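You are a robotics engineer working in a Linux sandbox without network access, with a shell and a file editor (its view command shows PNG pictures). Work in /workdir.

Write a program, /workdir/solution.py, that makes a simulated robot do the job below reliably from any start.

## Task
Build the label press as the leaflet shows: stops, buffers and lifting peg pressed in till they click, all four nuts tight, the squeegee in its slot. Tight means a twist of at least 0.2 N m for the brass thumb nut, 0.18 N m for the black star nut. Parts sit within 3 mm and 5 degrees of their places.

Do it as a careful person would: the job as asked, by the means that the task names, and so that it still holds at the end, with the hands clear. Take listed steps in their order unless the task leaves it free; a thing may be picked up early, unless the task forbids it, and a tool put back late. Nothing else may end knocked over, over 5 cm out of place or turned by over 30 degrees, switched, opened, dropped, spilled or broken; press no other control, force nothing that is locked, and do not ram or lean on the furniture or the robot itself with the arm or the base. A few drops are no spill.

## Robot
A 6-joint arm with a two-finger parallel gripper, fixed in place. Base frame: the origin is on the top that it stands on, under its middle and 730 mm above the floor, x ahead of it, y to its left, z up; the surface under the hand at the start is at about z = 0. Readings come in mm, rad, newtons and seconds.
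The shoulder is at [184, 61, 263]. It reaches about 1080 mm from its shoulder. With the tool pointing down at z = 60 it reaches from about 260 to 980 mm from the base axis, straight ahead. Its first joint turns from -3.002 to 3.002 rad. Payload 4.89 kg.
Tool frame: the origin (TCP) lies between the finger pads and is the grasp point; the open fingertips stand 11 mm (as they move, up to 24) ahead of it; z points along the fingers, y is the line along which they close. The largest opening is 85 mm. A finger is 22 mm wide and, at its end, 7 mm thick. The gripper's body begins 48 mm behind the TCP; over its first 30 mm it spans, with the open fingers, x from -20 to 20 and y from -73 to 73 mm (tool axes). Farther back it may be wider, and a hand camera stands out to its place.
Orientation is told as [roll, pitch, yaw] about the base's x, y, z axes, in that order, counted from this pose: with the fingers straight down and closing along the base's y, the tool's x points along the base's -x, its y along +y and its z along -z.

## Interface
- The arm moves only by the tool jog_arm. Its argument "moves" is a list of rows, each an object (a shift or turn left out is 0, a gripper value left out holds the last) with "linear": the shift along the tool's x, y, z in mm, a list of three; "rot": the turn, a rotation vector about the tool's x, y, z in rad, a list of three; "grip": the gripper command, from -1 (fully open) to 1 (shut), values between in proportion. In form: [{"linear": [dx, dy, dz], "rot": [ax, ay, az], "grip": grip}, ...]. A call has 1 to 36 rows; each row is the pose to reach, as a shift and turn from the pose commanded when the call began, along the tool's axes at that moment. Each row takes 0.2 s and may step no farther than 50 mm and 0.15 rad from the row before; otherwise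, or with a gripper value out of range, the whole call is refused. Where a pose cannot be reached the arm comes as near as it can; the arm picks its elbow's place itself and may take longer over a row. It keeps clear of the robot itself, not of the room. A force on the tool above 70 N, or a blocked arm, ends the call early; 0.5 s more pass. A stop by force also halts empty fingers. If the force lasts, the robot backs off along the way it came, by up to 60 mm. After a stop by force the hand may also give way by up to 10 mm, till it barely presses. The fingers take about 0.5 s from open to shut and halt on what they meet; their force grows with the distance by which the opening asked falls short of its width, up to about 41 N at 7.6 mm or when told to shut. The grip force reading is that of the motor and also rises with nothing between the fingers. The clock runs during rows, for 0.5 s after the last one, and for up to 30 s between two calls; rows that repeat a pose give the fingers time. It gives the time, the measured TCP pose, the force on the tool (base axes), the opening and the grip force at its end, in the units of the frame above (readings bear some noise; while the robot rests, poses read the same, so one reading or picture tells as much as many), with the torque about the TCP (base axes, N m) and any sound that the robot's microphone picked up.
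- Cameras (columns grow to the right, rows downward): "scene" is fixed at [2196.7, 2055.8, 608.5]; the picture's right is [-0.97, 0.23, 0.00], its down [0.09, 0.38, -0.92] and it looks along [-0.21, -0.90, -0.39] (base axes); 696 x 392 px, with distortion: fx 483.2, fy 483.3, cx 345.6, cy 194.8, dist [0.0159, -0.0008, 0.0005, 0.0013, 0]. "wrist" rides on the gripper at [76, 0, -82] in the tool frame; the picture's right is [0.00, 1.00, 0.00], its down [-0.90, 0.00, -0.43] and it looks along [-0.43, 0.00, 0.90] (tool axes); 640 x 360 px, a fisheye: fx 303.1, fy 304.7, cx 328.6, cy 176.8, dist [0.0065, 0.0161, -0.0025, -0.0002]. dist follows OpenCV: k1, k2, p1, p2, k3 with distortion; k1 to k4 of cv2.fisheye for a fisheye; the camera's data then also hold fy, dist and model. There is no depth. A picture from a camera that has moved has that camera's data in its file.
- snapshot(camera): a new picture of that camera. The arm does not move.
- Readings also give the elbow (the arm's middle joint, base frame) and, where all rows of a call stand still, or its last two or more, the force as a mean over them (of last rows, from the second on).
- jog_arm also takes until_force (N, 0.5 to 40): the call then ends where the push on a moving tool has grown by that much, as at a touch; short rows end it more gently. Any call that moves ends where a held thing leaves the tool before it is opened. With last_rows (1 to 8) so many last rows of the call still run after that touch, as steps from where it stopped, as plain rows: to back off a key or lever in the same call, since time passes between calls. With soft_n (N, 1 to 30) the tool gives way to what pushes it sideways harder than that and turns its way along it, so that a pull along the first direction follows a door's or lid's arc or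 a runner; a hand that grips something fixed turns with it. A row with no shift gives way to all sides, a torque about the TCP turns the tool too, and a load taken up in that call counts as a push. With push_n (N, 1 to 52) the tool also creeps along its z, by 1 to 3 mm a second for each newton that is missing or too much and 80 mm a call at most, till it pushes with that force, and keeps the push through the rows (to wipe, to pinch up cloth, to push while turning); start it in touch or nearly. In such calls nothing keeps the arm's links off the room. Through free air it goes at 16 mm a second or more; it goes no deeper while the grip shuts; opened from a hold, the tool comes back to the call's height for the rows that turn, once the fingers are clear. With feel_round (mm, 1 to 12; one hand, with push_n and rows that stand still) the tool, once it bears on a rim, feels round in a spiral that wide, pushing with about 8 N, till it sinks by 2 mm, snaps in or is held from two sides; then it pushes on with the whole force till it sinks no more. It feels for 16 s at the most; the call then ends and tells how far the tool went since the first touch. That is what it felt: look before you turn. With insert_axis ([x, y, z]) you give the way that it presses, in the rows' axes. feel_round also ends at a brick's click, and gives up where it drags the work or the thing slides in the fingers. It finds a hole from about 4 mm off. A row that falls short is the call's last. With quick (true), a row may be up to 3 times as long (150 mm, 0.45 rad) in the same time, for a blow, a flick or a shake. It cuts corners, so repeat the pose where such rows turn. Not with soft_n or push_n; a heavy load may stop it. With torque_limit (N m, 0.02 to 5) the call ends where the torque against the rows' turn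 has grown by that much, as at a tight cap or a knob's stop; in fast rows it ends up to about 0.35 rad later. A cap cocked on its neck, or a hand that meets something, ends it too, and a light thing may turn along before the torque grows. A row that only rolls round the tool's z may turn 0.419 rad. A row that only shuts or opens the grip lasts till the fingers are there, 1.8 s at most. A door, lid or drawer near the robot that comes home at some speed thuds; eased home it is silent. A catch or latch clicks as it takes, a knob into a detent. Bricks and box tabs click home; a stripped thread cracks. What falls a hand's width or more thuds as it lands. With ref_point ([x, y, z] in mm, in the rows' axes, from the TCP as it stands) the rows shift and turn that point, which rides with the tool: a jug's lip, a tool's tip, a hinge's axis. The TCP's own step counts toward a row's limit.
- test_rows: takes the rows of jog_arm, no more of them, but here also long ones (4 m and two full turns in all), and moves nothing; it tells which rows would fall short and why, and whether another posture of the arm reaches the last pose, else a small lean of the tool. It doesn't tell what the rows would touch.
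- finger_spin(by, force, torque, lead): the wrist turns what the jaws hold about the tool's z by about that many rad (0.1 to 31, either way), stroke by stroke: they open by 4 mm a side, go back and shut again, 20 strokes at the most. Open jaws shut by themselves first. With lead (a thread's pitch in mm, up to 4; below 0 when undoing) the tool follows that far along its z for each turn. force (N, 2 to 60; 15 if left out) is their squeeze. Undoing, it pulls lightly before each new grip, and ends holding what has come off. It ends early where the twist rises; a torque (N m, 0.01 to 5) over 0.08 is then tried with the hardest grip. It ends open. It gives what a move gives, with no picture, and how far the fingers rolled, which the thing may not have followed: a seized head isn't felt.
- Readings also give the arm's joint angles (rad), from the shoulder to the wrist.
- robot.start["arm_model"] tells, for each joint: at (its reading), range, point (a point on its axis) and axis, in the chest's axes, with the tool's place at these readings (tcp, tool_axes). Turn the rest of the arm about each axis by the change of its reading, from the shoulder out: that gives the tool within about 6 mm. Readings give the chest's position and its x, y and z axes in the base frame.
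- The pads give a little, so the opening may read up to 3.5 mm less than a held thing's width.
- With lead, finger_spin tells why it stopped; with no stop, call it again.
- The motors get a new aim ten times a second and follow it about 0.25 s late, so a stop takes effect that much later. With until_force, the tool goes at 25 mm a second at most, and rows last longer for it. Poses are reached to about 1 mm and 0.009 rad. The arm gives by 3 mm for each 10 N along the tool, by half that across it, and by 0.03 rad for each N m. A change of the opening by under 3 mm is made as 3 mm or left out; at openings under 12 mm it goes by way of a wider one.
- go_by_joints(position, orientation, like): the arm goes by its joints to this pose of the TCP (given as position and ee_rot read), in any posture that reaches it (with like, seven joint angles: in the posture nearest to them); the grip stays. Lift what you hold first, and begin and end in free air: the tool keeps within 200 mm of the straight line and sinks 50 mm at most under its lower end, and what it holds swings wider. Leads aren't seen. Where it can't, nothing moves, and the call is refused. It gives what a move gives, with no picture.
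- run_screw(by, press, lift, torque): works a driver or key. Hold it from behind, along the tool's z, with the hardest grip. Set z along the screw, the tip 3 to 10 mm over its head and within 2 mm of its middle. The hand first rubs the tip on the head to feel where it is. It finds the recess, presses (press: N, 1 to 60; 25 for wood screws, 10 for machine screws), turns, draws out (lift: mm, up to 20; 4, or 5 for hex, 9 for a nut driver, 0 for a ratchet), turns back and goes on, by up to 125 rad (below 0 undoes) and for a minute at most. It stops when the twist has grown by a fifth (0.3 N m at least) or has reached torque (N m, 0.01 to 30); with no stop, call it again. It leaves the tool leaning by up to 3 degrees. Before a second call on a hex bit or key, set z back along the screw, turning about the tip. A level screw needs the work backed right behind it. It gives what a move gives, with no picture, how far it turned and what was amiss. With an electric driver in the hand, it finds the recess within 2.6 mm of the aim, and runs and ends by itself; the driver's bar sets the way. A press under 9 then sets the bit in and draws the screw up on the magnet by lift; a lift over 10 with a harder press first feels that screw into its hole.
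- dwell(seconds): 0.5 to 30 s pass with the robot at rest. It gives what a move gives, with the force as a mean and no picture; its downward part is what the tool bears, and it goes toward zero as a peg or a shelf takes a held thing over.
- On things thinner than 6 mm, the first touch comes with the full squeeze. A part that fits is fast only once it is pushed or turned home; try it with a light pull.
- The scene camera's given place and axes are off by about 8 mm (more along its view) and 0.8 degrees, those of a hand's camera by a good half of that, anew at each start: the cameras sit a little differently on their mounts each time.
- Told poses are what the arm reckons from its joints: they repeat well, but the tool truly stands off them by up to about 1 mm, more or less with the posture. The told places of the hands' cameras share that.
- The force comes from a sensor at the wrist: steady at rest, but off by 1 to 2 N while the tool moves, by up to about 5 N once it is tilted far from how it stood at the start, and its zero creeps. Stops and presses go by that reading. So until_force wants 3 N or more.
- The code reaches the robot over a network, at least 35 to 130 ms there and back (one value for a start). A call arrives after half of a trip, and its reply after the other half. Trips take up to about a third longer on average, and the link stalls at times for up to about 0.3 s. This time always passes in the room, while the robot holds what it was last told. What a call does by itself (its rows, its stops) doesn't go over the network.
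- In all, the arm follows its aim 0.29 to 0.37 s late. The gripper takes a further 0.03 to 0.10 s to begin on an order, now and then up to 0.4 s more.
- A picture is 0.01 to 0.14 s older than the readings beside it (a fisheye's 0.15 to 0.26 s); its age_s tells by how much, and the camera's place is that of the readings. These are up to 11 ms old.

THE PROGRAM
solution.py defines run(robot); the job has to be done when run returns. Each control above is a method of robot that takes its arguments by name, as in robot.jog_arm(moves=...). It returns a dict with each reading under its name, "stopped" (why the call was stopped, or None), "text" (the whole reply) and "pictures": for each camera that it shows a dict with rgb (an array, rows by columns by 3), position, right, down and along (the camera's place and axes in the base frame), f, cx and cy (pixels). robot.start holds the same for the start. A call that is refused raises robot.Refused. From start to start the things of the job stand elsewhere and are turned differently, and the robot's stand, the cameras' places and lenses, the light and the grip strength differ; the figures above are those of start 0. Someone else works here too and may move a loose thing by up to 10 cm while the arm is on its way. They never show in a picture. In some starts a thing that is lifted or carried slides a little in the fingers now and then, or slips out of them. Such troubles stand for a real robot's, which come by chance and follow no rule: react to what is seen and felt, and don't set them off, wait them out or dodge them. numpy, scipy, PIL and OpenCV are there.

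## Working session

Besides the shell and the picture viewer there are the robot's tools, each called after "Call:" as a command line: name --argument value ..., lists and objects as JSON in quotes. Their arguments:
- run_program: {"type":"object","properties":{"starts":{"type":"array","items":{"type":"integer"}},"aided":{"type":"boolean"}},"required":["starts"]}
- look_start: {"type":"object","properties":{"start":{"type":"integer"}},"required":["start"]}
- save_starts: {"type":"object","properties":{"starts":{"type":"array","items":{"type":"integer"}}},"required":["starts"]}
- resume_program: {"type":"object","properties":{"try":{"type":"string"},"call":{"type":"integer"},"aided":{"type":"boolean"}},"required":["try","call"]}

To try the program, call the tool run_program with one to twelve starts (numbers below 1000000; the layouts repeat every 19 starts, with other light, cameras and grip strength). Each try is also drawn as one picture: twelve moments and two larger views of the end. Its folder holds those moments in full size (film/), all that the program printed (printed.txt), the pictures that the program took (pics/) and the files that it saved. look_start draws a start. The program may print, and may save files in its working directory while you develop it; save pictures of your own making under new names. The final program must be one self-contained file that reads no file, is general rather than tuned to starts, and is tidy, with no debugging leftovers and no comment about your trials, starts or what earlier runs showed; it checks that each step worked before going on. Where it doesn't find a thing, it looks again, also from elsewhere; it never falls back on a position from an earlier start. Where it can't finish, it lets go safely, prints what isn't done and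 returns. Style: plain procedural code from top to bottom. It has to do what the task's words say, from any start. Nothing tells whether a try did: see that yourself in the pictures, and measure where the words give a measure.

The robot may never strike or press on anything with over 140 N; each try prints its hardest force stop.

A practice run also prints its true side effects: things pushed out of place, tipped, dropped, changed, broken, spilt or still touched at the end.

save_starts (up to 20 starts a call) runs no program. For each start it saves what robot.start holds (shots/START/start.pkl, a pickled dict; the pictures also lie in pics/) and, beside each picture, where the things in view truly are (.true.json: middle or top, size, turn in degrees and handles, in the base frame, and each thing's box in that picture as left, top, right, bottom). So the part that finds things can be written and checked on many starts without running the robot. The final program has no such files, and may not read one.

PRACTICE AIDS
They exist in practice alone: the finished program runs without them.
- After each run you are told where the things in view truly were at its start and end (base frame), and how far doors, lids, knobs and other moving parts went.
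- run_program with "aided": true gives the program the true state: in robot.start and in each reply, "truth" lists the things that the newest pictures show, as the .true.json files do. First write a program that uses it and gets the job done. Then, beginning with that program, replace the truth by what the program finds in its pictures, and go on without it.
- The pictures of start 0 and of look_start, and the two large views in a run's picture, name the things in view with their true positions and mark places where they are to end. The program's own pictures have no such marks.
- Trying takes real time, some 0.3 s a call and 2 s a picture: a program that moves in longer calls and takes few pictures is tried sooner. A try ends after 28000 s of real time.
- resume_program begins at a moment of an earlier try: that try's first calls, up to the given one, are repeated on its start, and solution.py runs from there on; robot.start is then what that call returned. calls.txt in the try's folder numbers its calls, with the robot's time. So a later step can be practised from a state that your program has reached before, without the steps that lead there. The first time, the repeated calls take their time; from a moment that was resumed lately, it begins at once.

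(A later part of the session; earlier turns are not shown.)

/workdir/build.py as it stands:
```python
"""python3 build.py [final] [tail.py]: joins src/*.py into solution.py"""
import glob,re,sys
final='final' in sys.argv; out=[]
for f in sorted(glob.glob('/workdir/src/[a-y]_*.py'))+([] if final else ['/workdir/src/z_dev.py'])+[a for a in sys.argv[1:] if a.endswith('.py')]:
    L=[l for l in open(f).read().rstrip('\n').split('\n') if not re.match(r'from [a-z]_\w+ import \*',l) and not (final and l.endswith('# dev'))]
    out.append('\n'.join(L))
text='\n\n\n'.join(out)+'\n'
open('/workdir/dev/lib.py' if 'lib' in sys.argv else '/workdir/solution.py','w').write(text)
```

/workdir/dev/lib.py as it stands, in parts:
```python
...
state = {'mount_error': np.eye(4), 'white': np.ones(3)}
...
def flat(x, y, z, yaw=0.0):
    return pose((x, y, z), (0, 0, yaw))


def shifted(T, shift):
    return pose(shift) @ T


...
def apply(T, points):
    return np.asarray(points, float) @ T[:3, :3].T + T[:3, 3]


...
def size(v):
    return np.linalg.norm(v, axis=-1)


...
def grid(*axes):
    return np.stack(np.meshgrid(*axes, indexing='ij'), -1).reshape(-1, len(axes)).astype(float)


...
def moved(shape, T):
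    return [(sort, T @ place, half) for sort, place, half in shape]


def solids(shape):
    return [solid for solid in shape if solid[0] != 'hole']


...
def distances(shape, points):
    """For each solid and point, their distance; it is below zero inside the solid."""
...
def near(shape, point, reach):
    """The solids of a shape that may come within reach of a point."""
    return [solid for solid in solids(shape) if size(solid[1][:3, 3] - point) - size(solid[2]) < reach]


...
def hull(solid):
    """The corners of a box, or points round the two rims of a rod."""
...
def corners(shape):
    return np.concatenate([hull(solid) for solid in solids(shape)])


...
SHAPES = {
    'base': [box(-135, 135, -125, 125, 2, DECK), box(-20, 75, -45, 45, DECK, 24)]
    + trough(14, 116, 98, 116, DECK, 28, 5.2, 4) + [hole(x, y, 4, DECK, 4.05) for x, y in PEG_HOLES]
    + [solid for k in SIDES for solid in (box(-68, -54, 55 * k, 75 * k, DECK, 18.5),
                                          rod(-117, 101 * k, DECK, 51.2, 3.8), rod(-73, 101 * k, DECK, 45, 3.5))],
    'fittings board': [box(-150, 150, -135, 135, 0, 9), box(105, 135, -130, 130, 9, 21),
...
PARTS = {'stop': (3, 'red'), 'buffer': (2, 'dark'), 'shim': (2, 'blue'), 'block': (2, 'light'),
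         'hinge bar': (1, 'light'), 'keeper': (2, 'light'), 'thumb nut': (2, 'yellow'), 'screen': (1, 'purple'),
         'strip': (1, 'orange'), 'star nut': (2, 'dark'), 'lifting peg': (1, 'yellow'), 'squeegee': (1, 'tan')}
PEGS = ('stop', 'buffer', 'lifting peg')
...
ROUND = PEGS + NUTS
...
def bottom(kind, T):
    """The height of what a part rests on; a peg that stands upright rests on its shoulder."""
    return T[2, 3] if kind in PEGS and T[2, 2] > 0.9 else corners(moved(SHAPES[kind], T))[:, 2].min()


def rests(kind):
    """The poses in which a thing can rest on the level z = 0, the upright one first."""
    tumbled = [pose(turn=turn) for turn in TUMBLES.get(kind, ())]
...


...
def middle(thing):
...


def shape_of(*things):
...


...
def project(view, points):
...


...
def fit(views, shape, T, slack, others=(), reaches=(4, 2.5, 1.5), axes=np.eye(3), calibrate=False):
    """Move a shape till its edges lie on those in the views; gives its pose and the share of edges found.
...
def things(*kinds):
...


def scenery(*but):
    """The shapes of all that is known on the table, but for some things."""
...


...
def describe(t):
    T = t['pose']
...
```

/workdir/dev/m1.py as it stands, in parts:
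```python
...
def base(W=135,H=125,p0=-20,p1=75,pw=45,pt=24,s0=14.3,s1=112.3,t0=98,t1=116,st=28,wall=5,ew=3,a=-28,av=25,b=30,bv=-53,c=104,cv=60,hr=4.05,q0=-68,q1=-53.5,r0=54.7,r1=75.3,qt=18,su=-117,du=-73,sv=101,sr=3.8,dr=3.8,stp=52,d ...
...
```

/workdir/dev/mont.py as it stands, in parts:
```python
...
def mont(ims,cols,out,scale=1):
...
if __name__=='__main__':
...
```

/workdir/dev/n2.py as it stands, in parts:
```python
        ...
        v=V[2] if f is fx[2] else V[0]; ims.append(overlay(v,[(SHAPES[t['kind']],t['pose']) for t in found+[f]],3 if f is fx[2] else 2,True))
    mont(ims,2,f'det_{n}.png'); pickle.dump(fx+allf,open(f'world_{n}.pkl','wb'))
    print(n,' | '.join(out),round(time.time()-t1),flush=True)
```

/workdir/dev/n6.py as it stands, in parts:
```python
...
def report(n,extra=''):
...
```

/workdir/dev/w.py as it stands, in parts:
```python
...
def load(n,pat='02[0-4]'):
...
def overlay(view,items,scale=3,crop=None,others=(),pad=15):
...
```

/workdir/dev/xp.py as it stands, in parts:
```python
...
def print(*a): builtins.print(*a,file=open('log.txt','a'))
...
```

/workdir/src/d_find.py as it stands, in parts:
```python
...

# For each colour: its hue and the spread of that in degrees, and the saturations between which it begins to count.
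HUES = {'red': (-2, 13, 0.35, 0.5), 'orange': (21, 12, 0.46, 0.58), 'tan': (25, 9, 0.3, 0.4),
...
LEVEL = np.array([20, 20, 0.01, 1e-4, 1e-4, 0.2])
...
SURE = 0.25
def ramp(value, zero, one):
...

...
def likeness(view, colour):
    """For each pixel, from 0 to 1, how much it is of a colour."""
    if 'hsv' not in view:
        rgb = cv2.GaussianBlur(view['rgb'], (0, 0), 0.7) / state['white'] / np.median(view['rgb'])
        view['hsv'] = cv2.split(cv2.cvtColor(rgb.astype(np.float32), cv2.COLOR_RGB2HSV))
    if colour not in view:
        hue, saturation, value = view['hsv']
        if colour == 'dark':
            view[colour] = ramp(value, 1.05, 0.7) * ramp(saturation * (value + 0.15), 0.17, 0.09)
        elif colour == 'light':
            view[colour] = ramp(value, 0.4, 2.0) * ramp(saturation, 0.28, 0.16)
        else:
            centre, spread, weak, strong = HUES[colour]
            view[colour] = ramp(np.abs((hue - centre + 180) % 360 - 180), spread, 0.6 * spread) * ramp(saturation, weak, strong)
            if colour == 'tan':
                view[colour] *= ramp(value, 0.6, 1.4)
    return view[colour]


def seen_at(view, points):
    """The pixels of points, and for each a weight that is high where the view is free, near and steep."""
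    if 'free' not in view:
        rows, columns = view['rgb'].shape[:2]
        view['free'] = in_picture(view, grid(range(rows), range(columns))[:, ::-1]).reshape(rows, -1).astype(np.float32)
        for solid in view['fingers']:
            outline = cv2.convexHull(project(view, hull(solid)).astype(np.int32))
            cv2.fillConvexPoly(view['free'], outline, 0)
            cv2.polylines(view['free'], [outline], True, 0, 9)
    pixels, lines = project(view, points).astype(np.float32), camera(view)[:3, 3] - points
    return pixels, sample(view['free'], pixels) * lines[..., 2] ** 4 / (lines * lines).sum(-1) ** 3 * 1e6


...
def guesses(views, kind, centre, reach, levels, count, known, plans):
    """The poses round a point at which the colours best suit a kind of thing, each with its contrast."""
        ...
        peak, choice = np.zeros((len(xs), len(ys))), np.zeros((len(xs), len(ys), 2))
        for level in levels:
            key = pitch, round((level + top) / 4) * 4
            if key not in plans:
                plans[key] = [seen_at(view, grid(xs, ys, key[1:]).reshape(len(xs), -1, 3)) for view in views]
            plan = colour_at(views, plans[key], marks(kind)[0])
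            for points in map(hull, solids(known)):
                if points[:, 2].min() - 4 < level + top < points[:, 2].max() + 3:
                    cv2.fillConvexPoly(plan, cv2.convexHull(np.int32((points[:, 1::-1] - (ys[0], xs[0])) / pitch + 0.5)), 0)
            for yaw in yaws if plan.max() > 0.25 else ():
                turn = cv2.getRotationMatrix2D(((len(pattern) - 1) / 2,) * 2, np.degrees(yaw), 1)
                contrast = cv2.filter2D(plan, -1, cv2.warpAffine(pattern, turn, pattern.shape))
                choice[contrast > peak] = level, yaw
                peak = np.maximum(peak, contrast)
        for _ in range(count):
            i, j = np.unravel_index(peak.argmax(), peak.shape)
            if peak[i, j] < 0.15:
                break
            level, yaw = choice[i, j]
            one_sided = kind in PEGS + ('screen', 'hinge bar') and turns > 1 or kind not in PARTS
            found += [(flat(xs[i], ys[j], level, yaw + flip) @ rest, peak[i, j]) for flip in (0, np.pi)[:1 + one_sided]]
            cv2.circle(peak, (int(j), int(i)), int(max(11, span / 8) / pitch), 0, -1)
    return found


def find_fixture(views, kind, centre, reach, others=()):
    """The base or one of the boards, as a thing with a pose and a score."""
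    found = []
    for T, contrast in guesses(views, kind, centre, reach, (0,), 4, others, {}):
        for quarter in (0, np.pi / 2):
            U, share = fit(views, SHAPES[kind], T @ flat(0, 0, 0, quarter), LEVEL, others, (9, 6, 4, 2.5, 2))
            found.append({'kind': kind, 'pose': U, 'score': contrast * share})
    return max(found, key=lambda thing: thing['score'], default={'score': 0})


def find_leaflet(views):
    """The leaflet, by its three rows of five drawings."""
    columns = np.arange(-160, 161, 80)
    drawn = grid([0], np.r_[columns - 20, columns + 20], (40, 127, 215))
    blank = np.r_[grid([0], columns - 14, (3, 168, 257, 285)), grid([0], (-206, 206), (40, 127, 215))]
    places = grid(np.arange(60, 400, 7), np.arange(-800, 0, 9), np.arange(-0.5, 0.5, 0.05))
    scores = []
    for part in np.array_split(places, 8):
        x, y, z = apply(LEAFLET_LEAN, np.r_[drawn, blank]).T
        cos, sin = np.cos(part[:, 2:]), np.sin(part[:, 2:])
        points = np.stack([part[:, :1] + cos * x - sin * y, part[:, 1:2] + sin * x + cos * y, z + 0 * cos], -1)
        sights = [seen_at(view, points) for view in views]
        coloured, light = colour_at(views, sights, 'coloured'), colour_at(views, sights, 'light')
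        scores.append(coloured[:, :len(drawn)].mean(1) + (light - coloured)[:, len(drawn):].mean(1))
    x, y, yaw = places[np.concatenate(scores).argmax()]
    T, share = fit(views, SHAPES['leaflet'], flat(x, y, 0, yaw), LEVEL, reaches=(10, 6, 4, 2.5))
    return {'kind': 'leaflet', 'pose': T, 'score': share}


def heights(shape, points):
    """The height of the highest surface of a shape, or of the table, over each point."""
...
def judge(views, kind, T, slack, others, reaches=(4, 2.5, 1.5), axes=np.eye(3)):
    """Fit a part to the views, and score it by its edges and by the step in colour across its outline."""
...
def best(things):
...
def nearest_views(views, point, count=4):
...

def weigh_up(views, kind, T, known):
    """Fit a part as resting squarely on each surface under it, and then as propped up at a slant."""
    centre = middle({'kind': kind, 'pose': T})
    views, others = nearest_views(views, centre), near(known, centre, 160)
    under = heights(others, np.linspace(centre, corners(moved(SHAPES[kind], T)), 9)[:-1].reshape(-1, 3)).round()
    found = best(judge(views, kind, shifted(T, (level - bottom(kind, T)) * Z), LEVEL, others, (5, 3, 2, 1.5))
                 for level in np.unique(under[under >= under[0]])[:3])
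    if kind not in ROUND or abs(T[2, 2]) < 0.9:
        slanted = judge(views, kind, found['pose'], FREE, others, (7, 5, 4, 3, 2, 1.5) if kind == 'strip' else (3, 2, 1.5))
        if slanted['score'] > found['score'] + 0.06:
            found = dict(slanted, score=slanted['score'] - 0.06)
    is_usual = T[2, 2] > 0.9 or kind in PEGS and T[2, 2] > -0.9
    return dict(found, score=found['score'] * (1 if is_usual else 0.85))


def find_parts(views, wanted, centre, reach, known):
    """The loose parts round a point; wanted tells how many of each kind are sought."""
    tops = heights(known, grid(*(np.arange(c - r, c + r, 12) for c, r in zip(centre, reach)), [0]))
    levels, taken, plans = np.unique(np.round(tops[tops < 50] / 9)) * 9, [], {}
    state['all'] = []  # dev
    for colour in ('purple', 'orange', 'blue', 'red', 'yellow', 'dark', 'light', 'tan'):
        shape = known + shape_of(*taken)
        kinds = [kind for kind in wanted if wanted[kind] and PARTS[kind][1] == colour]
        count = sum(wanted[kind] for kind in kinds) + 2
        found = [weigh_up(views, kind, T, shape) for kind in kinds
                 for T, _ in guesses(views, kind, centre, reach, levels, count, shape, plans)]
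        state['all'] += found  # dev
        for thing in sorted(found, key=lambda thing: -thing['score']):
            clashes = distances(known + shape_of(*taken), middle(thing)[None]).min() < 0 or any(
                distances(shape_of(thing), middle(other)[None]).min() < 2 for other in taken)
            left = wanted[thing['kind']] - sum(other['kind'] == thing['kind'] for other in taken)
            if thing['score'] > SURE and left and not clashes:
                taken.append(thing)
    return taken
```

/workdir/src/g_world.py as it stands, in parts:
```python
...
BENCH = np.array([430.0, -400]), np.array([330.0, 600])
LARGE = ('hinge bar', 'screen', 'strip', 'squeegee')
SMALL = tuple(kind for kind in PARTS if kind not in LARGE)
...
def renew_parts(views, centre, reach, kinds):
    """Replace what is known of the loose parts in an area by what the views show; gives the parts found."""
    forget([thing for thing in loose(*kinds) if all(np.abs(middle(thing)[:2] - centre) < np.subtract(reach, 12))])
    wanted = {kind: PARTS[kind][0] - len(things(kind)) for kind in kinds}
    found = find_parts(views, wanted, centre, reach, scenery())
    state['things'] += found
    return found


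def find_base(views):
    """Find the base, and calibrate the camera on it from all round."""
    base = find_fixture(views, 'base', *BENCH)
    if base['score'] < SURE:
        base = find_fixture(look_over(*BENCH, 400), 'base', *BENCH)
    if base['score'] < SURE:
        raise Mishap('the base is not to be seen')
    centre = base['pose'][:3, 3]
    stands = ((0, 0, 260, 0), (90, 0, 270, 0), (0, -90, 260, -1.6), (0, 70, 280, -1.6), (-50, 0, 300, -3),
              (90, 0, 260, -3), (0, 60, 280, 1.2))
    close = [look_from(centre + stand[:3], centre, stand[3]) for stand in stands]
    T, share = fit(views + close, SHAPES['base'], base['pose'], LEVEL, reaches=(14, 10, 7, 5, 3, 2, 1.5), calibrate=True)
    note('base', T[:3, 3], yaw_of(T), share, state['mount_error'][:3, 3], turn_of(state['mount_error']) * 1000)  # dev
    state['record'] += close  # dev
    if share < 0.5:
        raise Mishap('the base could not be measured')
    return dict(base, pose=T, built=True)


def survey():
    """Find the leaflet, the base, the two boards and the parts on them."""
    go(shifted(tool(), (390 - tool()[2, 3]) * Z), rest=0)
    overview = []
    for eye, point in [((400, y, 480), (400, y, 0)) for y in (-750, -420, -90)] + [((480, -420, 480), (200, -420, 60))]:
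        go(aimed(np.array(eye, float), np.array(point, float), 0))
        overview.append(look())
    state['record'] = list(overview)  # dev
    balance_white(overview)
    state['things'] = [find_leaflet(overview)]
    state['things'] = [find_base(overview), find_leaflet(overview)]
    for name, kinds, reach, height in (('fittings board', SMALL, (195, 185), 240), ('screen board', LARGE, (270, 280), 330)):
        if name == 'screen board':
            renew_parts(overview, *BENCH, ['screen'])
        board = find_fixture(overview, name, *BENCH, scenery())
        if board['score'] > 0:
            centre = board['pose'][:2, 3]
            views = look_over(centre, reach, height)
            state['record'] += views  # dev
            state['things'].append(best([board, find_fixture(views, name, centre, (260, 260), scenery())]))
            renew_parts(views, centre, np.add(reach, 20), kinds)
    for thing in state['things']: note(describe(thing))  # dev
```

```bash
cd /workdir; cat > dev/sub.py <<'E'
def sub(f,a,b,n=1):
    f='/workdir/src/'+f; s=open(f).read(); assert s.count(a)==n,(f,s.count(a),a); open(f,'w').write(s.replace(a,b))
def between(f,a,b,new):
    f='/workdir/src/'+f; s=open(f).read(); i=s.index(a); j=s.index(b,i) if b else len(s); open(f,'w').write(s[:i]+new+s[j:])
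E
cd dev; python3 - <<'E'
from sub import *
between('d_find.py',"# For each colour: its hue","LEVEL =","""# For each colour: its hue and the spread of that in degrees, and the saturations at which it begins and ends.
HUES = {'red': (-2, 13, 0.42, 2), 'orange': (21, 12, 0.53, 2), 'tan': (26, 9, 0.36, 0.6), 'brown': (25, 22, 0.18, 0.5),
        'yellow': (50, 22, 0.25, 4), 'green': (158, 35, 0.13, 2), 'blue': (220, 22, 0.33, 2),
        'purple': (270, 30, 0.2, 2), 'coloured': (0, 400, 0.1, 2)}
""")
between('d_find.py',"            centre, spread, weak, strong","    return view[colour]","""            centre, spread, least, most = HUES[colour]
            if colour == 'yellow':
                saturation = saturation * (1 + 2 * ramp(value, 1.8, 2.3))  # Brass turns pale where it gleams.
            view[colour] = ramp(np.abs((hue - centre + 180) % 360 - 180), spread, 0.6 * spread)
            view[colour] *= ramp(np.minimum(saturation - least, most - saturation), -0.05, 0.05)
            if colour == 'tan':
                view[colour] *= ramp(value, 0.5, 1.3)
""")
sub('d_find.py',"""def seen_at(view, points):""","""def blank(image, view, shape, margin):
    \"\"\"Clear the pixels of an image at which a view shows a shape.\"\"\"
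    for solid in solids(shape):
        outline = cv2.convexHull(project(view, hull(solid)).astype(np.int32))
        cv2.fillConvexPoly(image, outline, 0)
        cv2.polylines(image, [outline], True, 0, margin)


def seen_at(view, points):""")
between('d_find.py',"        for solid in view['fingers']:","    pixels, lines = project","        blank(view['free'], view, view['fingers'], 9)\n")
sub('d_find.py',"""        for _ in range(count):
            i, j""","""        peak[peak < cv2.dilate(peak, np.ones((7, 7)))] = 0
        for _ in range(count):
            i, j""")
between('d_find.py',"def find_fixture(","def find_leaflet",'''def find_fixture(views, kind, centre, reach, others=()):
    """The base or one of the boards, as a thing with a pose and a score."""
    found = []
    for T, contrast in guesses(views, kind, centre, reach, (0,), 4, others, {}):
        for quarter in (0, np.pi / 2):
            U, share = fit(views, SHAPES[kind], T @ flat(0, 0, 0, quarter), LEVEL, others, (14, 9, 6, 4, 2.5, 2))
            found.append({'kind': kind, 'pose': U, 'score': contrast * share})
    return max(found, key=lambda thing: thing['score'], default={'score': 0})


''')
between('d_find.py',"def find_parts(",None,'''def overlap(thing, other):
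    """Whether two things would take up much the same room."""
    points = np.linspace(middle(thing), corners(shape_of(thing)), 6)[:-1].reshape(-1, 3)
    return np.mean(distances(shape_of(other), points).min(0) < 0) > 0.15


def find_parts(views, wanted, centre, reach, known):
    """The loose parts round a point, other than the known things; wanted tells how many of each kind are sought."""
    tops = heights(shape_of(*known), grid(*(np.arange(c - r, c + r, 12) for c, r in zip(centre, reach)), [0]))
    levels, taken, plans = np.unique(np.round(tops[tops < 50] / 9)) * 9, [], {}
    state['all'] = []  # dev
    for colour in ('purple', 'orange', 'blue', 'red', 'yellow', 'dark', 'light', 'tan'):
        kinds = [kind for kind in wanted if wanted[kind] > 0 and PARTS[kind][1] == colour]
        shape, count = shape_of(*known, *taken), sum(wanted[kind] for kind in kinds) + 4
        alike = [thing for thing in known + taken if thing['kind'] in PARTS and PARTS[thing['kind']][1] in (colour, 'orange')]
        for view in views if kinds else ():
            blank(likeness(view, colour), view, shape_of(*alike), 3)
        found = [weigh_up(views, kind, T, shape) for kind in kinds
                 for T, _ in guesses(views, kind, centre, reach, levels, count, shape, plans)]
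        state['all'] += found  # dev
        for thing in sorted(found, key=lambda thing: -thing['score']):
            left = wanted[thing['kind']] - sum(other['kind'] == thing['kind'] for other in taken)
            if thing['score'] > SURE and left and not any(overlap(thing, other) for other in known + taken):
                taken.append(thing)
    return taken
''')
sub('g_world.py',"find_parts(views, wanted, centre, reach, scenery())","find_parts(views, wanted, centre, reach, state['things'])")
E
cat > n9.py <<'E'
from n6 import *
for n in eval(sys.argv[1]):
    V=load(n); t0=time.time(); O=V[:4]; base,leaf=things('base')[0],things('leaflet')[0]
    if n<21: base['pose'],q=fit(V[:11],SHAPES['base'],base['pose'],LEVEL,reaches=(5,3,2,1.5),calibrate=True)
    state['things']=[base,leaf]; ex=[]; ims=[]
    for name,kinds,reach,views in (('fittings board',SMALL,(195,185),V[11:17]),('screen board',LARGE,(270,280),V[17:])):
        if name=='screen board': renew_parts(O,*BENCH,['screen'])
        board=find_fixture(O,name,*BENCH,scenery()); c=board['pose'][:2,3]
        state['things'].append(best([board,find_fixture(views,name,c,(260,260),scenery())]))
        found=renew_parts(views,c,np.add(reach,20),kinds)
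        rest=[t for t in state['all'] if not any(overlap(t,u) for u in state['things'])]
        if rest and best(rest)['score']>.25: t=best(rest); ex.append(f"next {t['kind']} {t['score']:.2f} {middle(t).round()}")
    pickle.dump((state['mount_error'],state['things']),open(f'world_{n}.pkl','wb'))
    report(n,f"{ex} {time.time()-t0:.0f}s")
E
python3 ../build.py lib; cat > par.sh <<'E'
export OMP_NUM_THREADS=1 OPENBLAS_NUM_THREADS=1; cd /workdir/dev; python3 ../build.py lib; python3 $1 "${2:-range(19,29)}" nobuild > a.txt 2>&1 & python3 $1 "${3:-range(29,38)}" nobuild > b.txt 2>&1; wait; cat a.txt b.txt
E
time bash par.sh n9.py
```

```text
19 lifting peg sc0.56 sh0.70 d5.1 a20 | strip sc0.79 sh0.91 d3.0 a0 | squeegee sc0.46 sh0.77 d2.7 a3 ['next buffer 0.31 [ 656. -191.    6.]', 'next strip 0.26 [ 628. -596.   18.]'] 37s
20 hinge bar sc0.44 sh0.68 d1.7 a0 | squeegee sc0.37 sh0.64 d2.5 a3 ['next buffer 0.30 [ 663. -242.    9.]'] 34s
21 squeegee sc0.36 sh0.64 d2.4 a0 ['next buffer 0.27 [ 664. -293.    9.]'] 36s
22 squeegee sc0.36 sh0.58 d14.8 a0 ['next buffer 0.25 [ 662. -296.    9.]'] 36s
23 strip sc0.76 sh0.90 d2.8 a1 | hinge bar sc0.44 sh0.82 d2.7 a0 | squeegee sc0.38 sh0.62 d2.0 a0 ['next buffer 0.26 [ 665. -299.    9.]'] 33s
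24 squeegee sc0.38 sh0.62 d2.8 a4 ['next buffer 0.29 [ 659. -286.    9.]'] 36s
25 lifting peg sc0.38 sh0.49 d0.6 a0 | MISS block | MISS squeegee [] 36s
26 strip sc0.62 sh0.77 d1.5 a10 | hinge bar sc0.43 sh0.66 d0.9 a0 | squeegee sc0.37 sh0.56 d16.9 a0 [] 39s
27  ['next buffer 0.26 [ 494. -332.   20.]'] 36s
28 strip sc0.77 sh0.90 d1.8 a8 | squeegee sc0.36 sh0.50 d1.3 a1 [] 32s
29 strip sc0.80 sh0.92 d3.6 a19 ['next buffer 0.25 [ 549. -320.   34.]'] 37s
30 squeegee sc0.42 sh0.64 d0.9 a1 ['next buffer 0.32 [ 658. -206.    6.]', 'next squeegee 0.40 [ 444. -712.   64.]'] 35s
31 lifting peg sc0.48 sh0.78 d1.2 a9 | strip sc0.96 sh0.98 d2.8 a0 | MISS thumb nut ['next buffer 0.30 [ 658. -299.    6.]'] 35s
32 stop sc0.82 sh0.87 d2.5 a3 | stop sc0.80 sh0.82 d2.9 a1 | screen sc0.68 sh0.97 d2.8 a1 | strip sc0.88 sh0.93 d3.5 a1 ['next buffer 0.25 [ 545. -333.   20.]'] 35s
33 MISS lifting peg ['next strip 0.26 [ 615. -740.   18.]'] 34s
34 squeegee sc0.38 sh0.59 d1.5 a0 ['next buffer 0.37 [ 658. -200.    6.]'] 34s
35 strip sc0.84 sh0.95 d2.7 a4 | squeegee sc0.38 sh0.64 d7.0 a3 ['next buffer 0.32 [ 658. -293.    9.]'] 34s
36 strip sc0.84 sh1.00 d3.1 a4 | squeegee sc0.42 sh0.63 d1.4 a0 ['next buffer 0.29 [ 607. -244.    6.]'] 37s
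37 squeegee sc0.42 sh0.69 d3.4 a5 ['next buffer 0.29 [ 657. -192.    6.]'] 36s
real	5m55.090s
user	11m8.382s
sys	0m1.266s
```

```bash
cd /workdir/dev; sed -i "s/'yellow': (50, 22, 0.25, 4)/'yellow': (52, 18, 0.25, 4)/" ../src/d_find.py; cat > n10.py <<'E'
from w import *
ims=[]
for n in (22,26,28,35,33):
    V=load(n); state['mount_error'],state['things']=pickle.load(open(f'world_{n}.pkl','rb')); t=things('squeegee')[0]
    T=[T for k,T,q in pickle.load(open(f'gt_{n%19}.pkl','rb')) if k=='squeegee'][0]
    views=nearest_views(V[17:],middle(t)); o=near(scenery(t),middle(t),160)
    j=judge(views,'squeegee',T,LEVEL,o); print(n,len(views),describe(t),t['contrast'],'| at truth',describe(j),j['contrast'])
    for v in (views+views)[:4]:
        a=overlay(v,[(SHAPES['squeegee'],j['pose'])],3,True,o,8)[:400,:230]; b=overlay(v,[(SHAPES['squeegee'],j['pose'])],3.0001>0 and 3,True,o,8)
        ims.append(a)
mont(ims,8,'v.png')
E
python3 n10.py
```

```text
22 2 squeegee [ 363.1 -630.7   60.9] yaw 0 tilt 0 score 0.36 sh 0.58 0.3775556666313732 | at truth squeegee [ 361.2 -633.3   46.7] yaw -1 tilt 0 score 0.30 sh 0.47 0.42105888019061904
26 2 squeegee [ 354.9 -621.6   61. ] yaw 177 tilt 0 score 0.37 sh 0.56 0.4424113652044444 | at truth squeegee [ 362.6 -624.7   46.8] yaw -4 tilt 0 score 0.30 sh 0.45 0.45197665158619477
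28 2 squeegee [ 319.5 -655.4   46.9] yaw 172 tilt 0 score 0.36 sh 0.50 0.5137145285051767 | at truth squeegee [ 319.6 -655.4   47.2] yaw -8 tilt 0 score 0.35 sh 0.49 0.5129070295662443
35 3 squeegee [ 364.3 -633.7   40.6] yaw -0 tilt 3 score 0.38 sh 0.64 0.4626927304656354 | at truth squeegee [ 362.6 -633.2   47. ] yaw -0 tilt 0 score 0.37 sh 0.56 0.4353951746624125
33 3 squeegee [ 417.5 -677.6   46.9] yaw 23 tilt 0 score 0.48 sh 0.73 0.425886554443812 | at truth squeegee [ 417.5 -677.6   46.9] yaw 23 tilt 0 score 0.47 sh 0.73 0.42545736696747816
```

View /workdir/dev/v.png

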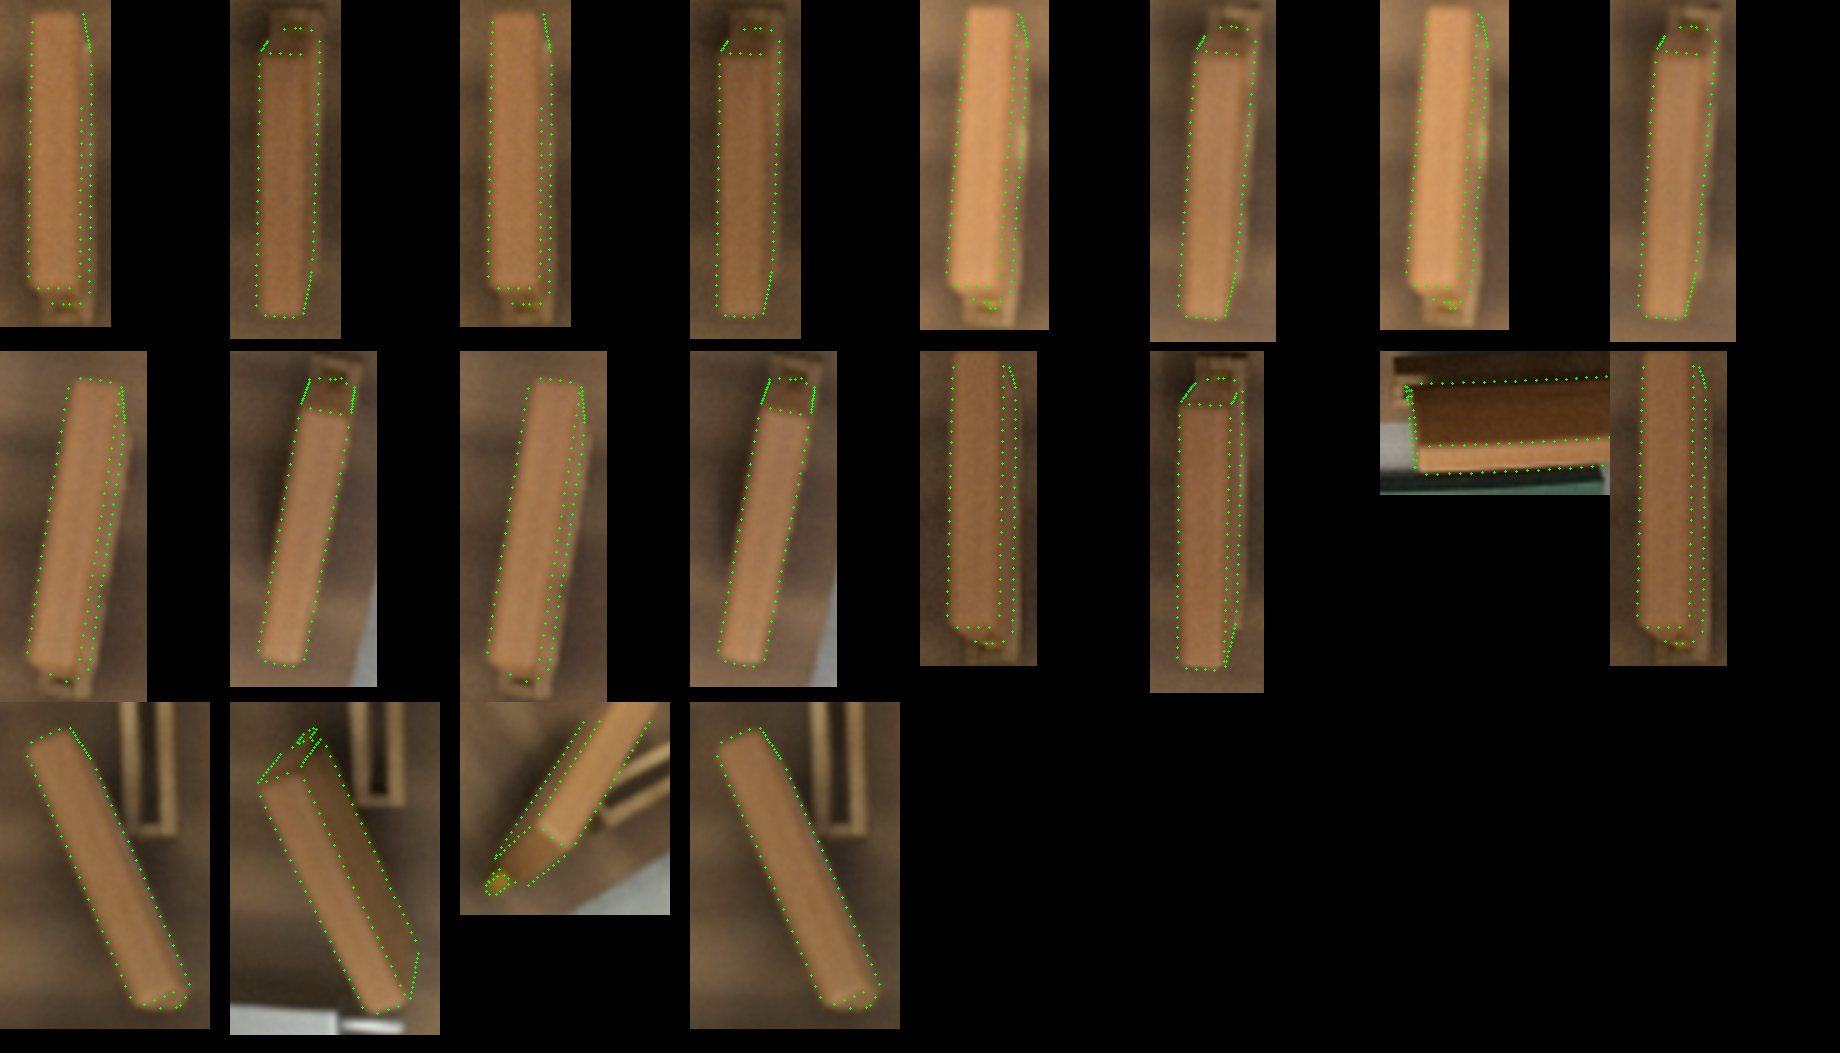

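```bash
cd /workdir/dev; python3 - <<'E'
from sub import *
between('d_find.py',"def overlap(","def find_parts","")
between('d_find.py',"def weigh_up(","    if kind not in ROUND or abs",'''def inside_of(kind, T):
    """Points spread through a part, from its middle out; a peg's shank is left out."""
    ends = corners(SHAPES[kind])
    return np.linspace(middle({'kind': kind, 'pose': T}), apply(T, ends[ends[:, 2] >= 0]), 9)[:-1].reshape(-1, 3)


def overlaps(thing, shape):
    return np.mean(distances(shape, inside_of(thing['kind'], thing['pose'])).min(0) < 0) > 0.12


def weigh_up(views, kind, T, known):
    """Fit a part as resting squarely on each surface under it, and then as propped up at a slant."""
    points = inside_of(kind, T)
    views, others = nearest_views(views, points[0]), near(known, points[0], 160)
    found = max((judge(views, kind, shifted(T, (level - bottom(kind, T)) * Z), LEVEL, others, (5, 3, 2, 1.5))
                 for level in np.unique(heights(others, points).round())[:4]),
                key=lambda thing: thing['score'] - overlaps(thing, others) - 0.002 * thing['pose'][2, 3])
''')
sub('d_find.py',"not any(overlap(thing, other) for other in known + taken)","not overlaps(thing, shape_of(*known, *taken))")
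E
sed -i 's/not any(overlap(t,u) for u in state\[.things.\])/not overlaps(t,scenery())/' n9.py
cat > n10.py <<'E'
from w import *
for n,kind,p in ((25,'block',(267,-27)),(31,'thumb nut',(320,-261))):
    V=load(n); state['mount_error'],state['things']=pickle.load(open(f'world_{n}.pkl','rb')); views=V[11:17]; K=shape_of(*things('base','fittings board'))
    c=things('fittings board')[0]['pose'][:2,3]
    g=guesses(views,kind,c,(215,205),(0,9,18),8,K,{}); print([(T[:3,3].round().tolist(),round(T[2,2]),round(float(q),2)) for T,q in g])
    for T,q in g:
        if size(T[:2,3]-p)<25: t=weigh_up(views,kind,T,K); print(describe(t),t['contrast'])
E
python3 n10.py
```

```text
[([363.0, -60.0, 9.0], 1, 0.71), ([359.0, -120.0, 9.0], 1, 0.69), ([266.0, -239.0, 9.0], 1, 0.66), ([377.0, -60.0, 9.0], 1, 0.48), ([372.0, -120.0, 9.0], 1, 0.46), ([348.0, -60.0, 9.0], 1, 0.46), ([345.0, -120.0, 9.0], 1, 0.45), ([269.0, -227.0, 9.0], 1, 0.44), ([362.0, -60.0, 13.0], 0, 0.41), ([264.0, -240.0, 13.0], 0, 0.41), ([252.0, -236.0, 13.0], 0, 0.41), ([279.0, -243.0, 13.0], 0, 0.39), ([359.0, -120.0, 13.0], 0, 0.39), ([363.0, -75.0, 13.0], 0, 0.39), ([359.0, -107.0, 13.0], 0, 0.38), ([359.0, -135.0, 13.0], 0, 0.36), ([363.0, -60.0, 24.0], -1, 0.71), ([359.0, -120.0, 24.0], -1, 0.69), ([266.0, -239.0, 24.0], -1, 0.66), ([377.0, -60.0, 24.0], -1, 0.48), ([372.0, -120.0, 24.0], -1, 0.46), ([348.0, -60.0, 24.0], -1, 0.46), ([345.0, -120.0, 24.0], -1, 0.45), ([269.0, -227.0, 24.0], -1, 0.44)]
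[([500.0, -229.0, 9.0], 1, 0.7), ([527.0, -235.0, 9.0], 1, 0.46), ([320.0, -262.0, 9.0], 1, 0.21), ([539.0, -235.0, 13.0], 0, 0.51), ([528.0, -225.0, 13.0], 0, 0.51), ([488.0, -229.0, 22.0], 0, 0.49), ([519.0, -243.0, 13.0], 0, 0.49), ([539.0, -219.0, 13.0], 0, 0.43), ([326.0, -277.0, 13.0], 0, 0.26), ([333.0, -268.0, 13.0], 0, 0.25), ([320.0, -259.0, 13.0], 0, 0.25), ([500.0, -229.0, 34.0], -1, 0.66), ([527.0, -235.0, 25.0], -1, 0.48), ([320.0, -261.0, 34.0], -1, 0.19)]
thumb nut [ 320.  -261.8   20. ] yaw -0 tilt 0 score 0.63 sh 0.87 0.5257348865034581
thumb nut [ 321.2 -267.7   23.6] yaw -76 tilt 90 score 0.16 sh 0.47 0.279464892146744
thumb nut [ 321.7 -263.4   18.8] yaw -27 tilt 93 score 0.20 sh 0.44 0.4433415580052571
thumb nut [ 322.6 -268.1   21.7] yaw -72 tilt 90 score 0.16 sh 0.31 0.3999448591889784
thumb nut [ 319.9 -261.8   14. ] yaw -0 tilt 180 score 0.18 sh 0.43 0.23529521885197763
```

```bash
cd /workdir/dev; python3 - <<'E'
from sub import *
between('d_find.py',"            one_sided = kind in","    return found\n",'''            T = flat(xs[i], ys[j], level, yaw)
            one_sided = kind in PEGS + ('screen', 'hinge bar') and turns > 1 or kind not in PARTS
            found += [(T @ flat(0, 0, 0, flip) @ rest, peak[i, j]) for flip in (0, np.pi)[:1 + one_sided]]
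            clear(peak, corners(moved(SHAPES[kind], T @ rest)))
''')
sub('d_find.py',"""    found = []
    for rest in rests(kind):
        pattern""","""    found = []

    def clear(plan, points):
        cv2.fillConvexPoly(plan, cv2.convexHull(np.int32((points[:, 1::-1] - (ys[0], xs[0])) / pitch + 0.5)), 0)

    for rest in rests(kind):
        pattern""")
sub('d_find.py',"cv2.fillConvexPoly(plan, cv2.convexHull(np.int32((points[:, 1::-1] - (ys[0], xs[0])) / pitch + 0.5)), 0)\n            for yaw","clear(plan, points)\n            for yaw")
sub('d_find.py',"sum(wanted[kind] for kind in kinds) + 4","sum(wanted[kind] for kind in kinds) + 3")
E
time bash par.sh n9.py
```

```text
19 lifting peg sc0.63 sh0.70 d5.1 a20 | strip sc0.79 sh0.91 d3.0 a0 | squeegee sc0.46 sh0.78 d2.7 a3 | MISS hinge bar ['next buffer 0.31 [ 656. -191.    6.]', 'next strip 0.26 [ 628. -596.   18.]'] 23s
20 hinge bar sc0.44 sh0.68 d1.7 a0 | squeegee sc0.37 sh0.64 d2.5 a3 ['next buffer 0.30 [ 663. -242.    9.]'] 22s
21 squeegee sc0.36 sh0.64 d2.4 a0 ['next buffer 0.27 [ 664. -293.    9.]'] 21s
22 squeegee sc0.35 sh0.59 d2.4 a1 ['next buffer 0.25 [ 662. -296.    9.]'] 21s
23 strip sc0.76 sh0.89 d2.8 a0 | hinge bar sc0.44 sh0.82 d2.7 a0 | squeegee sc0.38 sh0.62 d2.0 a0 ['next buffer 0.26 [ 665. -299.    9.]'] 22s
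24 squeegee sc0.38 sh0.62 d2.8 a4 ['next buffer 0.27 [ 659. -291.    9.]'] 22s
25 squeegee sc0.26 sh0.52 d8.6 a3 [] 22s
26 strip sc0.62 sh0.77 d1.5 a10 | squeegee sc0.34 sh0.53 d15.3 a0 | MISS hinge bar [] 23s
27  [] 23s
28 strip sc0.77 sh0.90 d1.8 a8 | squeegee sc0.36 sh0.50 d1.3 a1 | MISS hinge bar [] 25s
29 strip sc0.80 sh0.92 d3.6 a19 | MISS hinge bar ['next buffer 0.25 [ 549. -320.   34.]'] 20s
30 squeegee sc0.42 sh0.64 d0.9 a1 ['next buffer 0.32 [ 658. -206.    6.]', 'next squeegee 0.40 [ 444. -712.   64.]'] 22s
31 lifting peg sc0.60 sh0.76 d1.2 a9 | strip sc0.96 sh0.98 d2.8 a0 | squeegee sc0.47 sh0.68 d9.0 a0 ['next buffer 0.30 [ 658. -299.    6.]'] 21s
32 stop sc0.82 sh0.87 d2.5 a3 | stop sc0.80 sh0.82 d2.9 a1 | screen sc0.68 sh0.97 d2.8 a1 | strip sc0.88 sh0.93 d3.5 a1 [] 21s
33  ['next strip 0.26 [ 615. -740.   18.]'] 22s
34 squeegee sc0.38 sh0.59 d1.5 a0 | MISS hinge bar ['next buffer 0.37 [ 658. -200.    6.]'] 21s
35 strip sc0.84 sh0.95 d2.7 a4 | squeegee sc0.38 sh0.64 d7.0 a3 ['next buffer 0.32 [ 658. -293.    9.]'] 21s
36 strip sc0.84 sh1.00 d3.1 a4 | squeegee sc0.42 sh0.63 d1.4 a0 ['next buffer 0.29 [ 607. -244.    6.]'] 25s
37 squeegee sc0.42 sh0.69 d3.4 a5 | MISS hinge bar ['next buffer 0.29 [ 657. -192.    6.]'] 22s
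real	3m46.624s
user	6m57.990s
sys	0m1.067s
```

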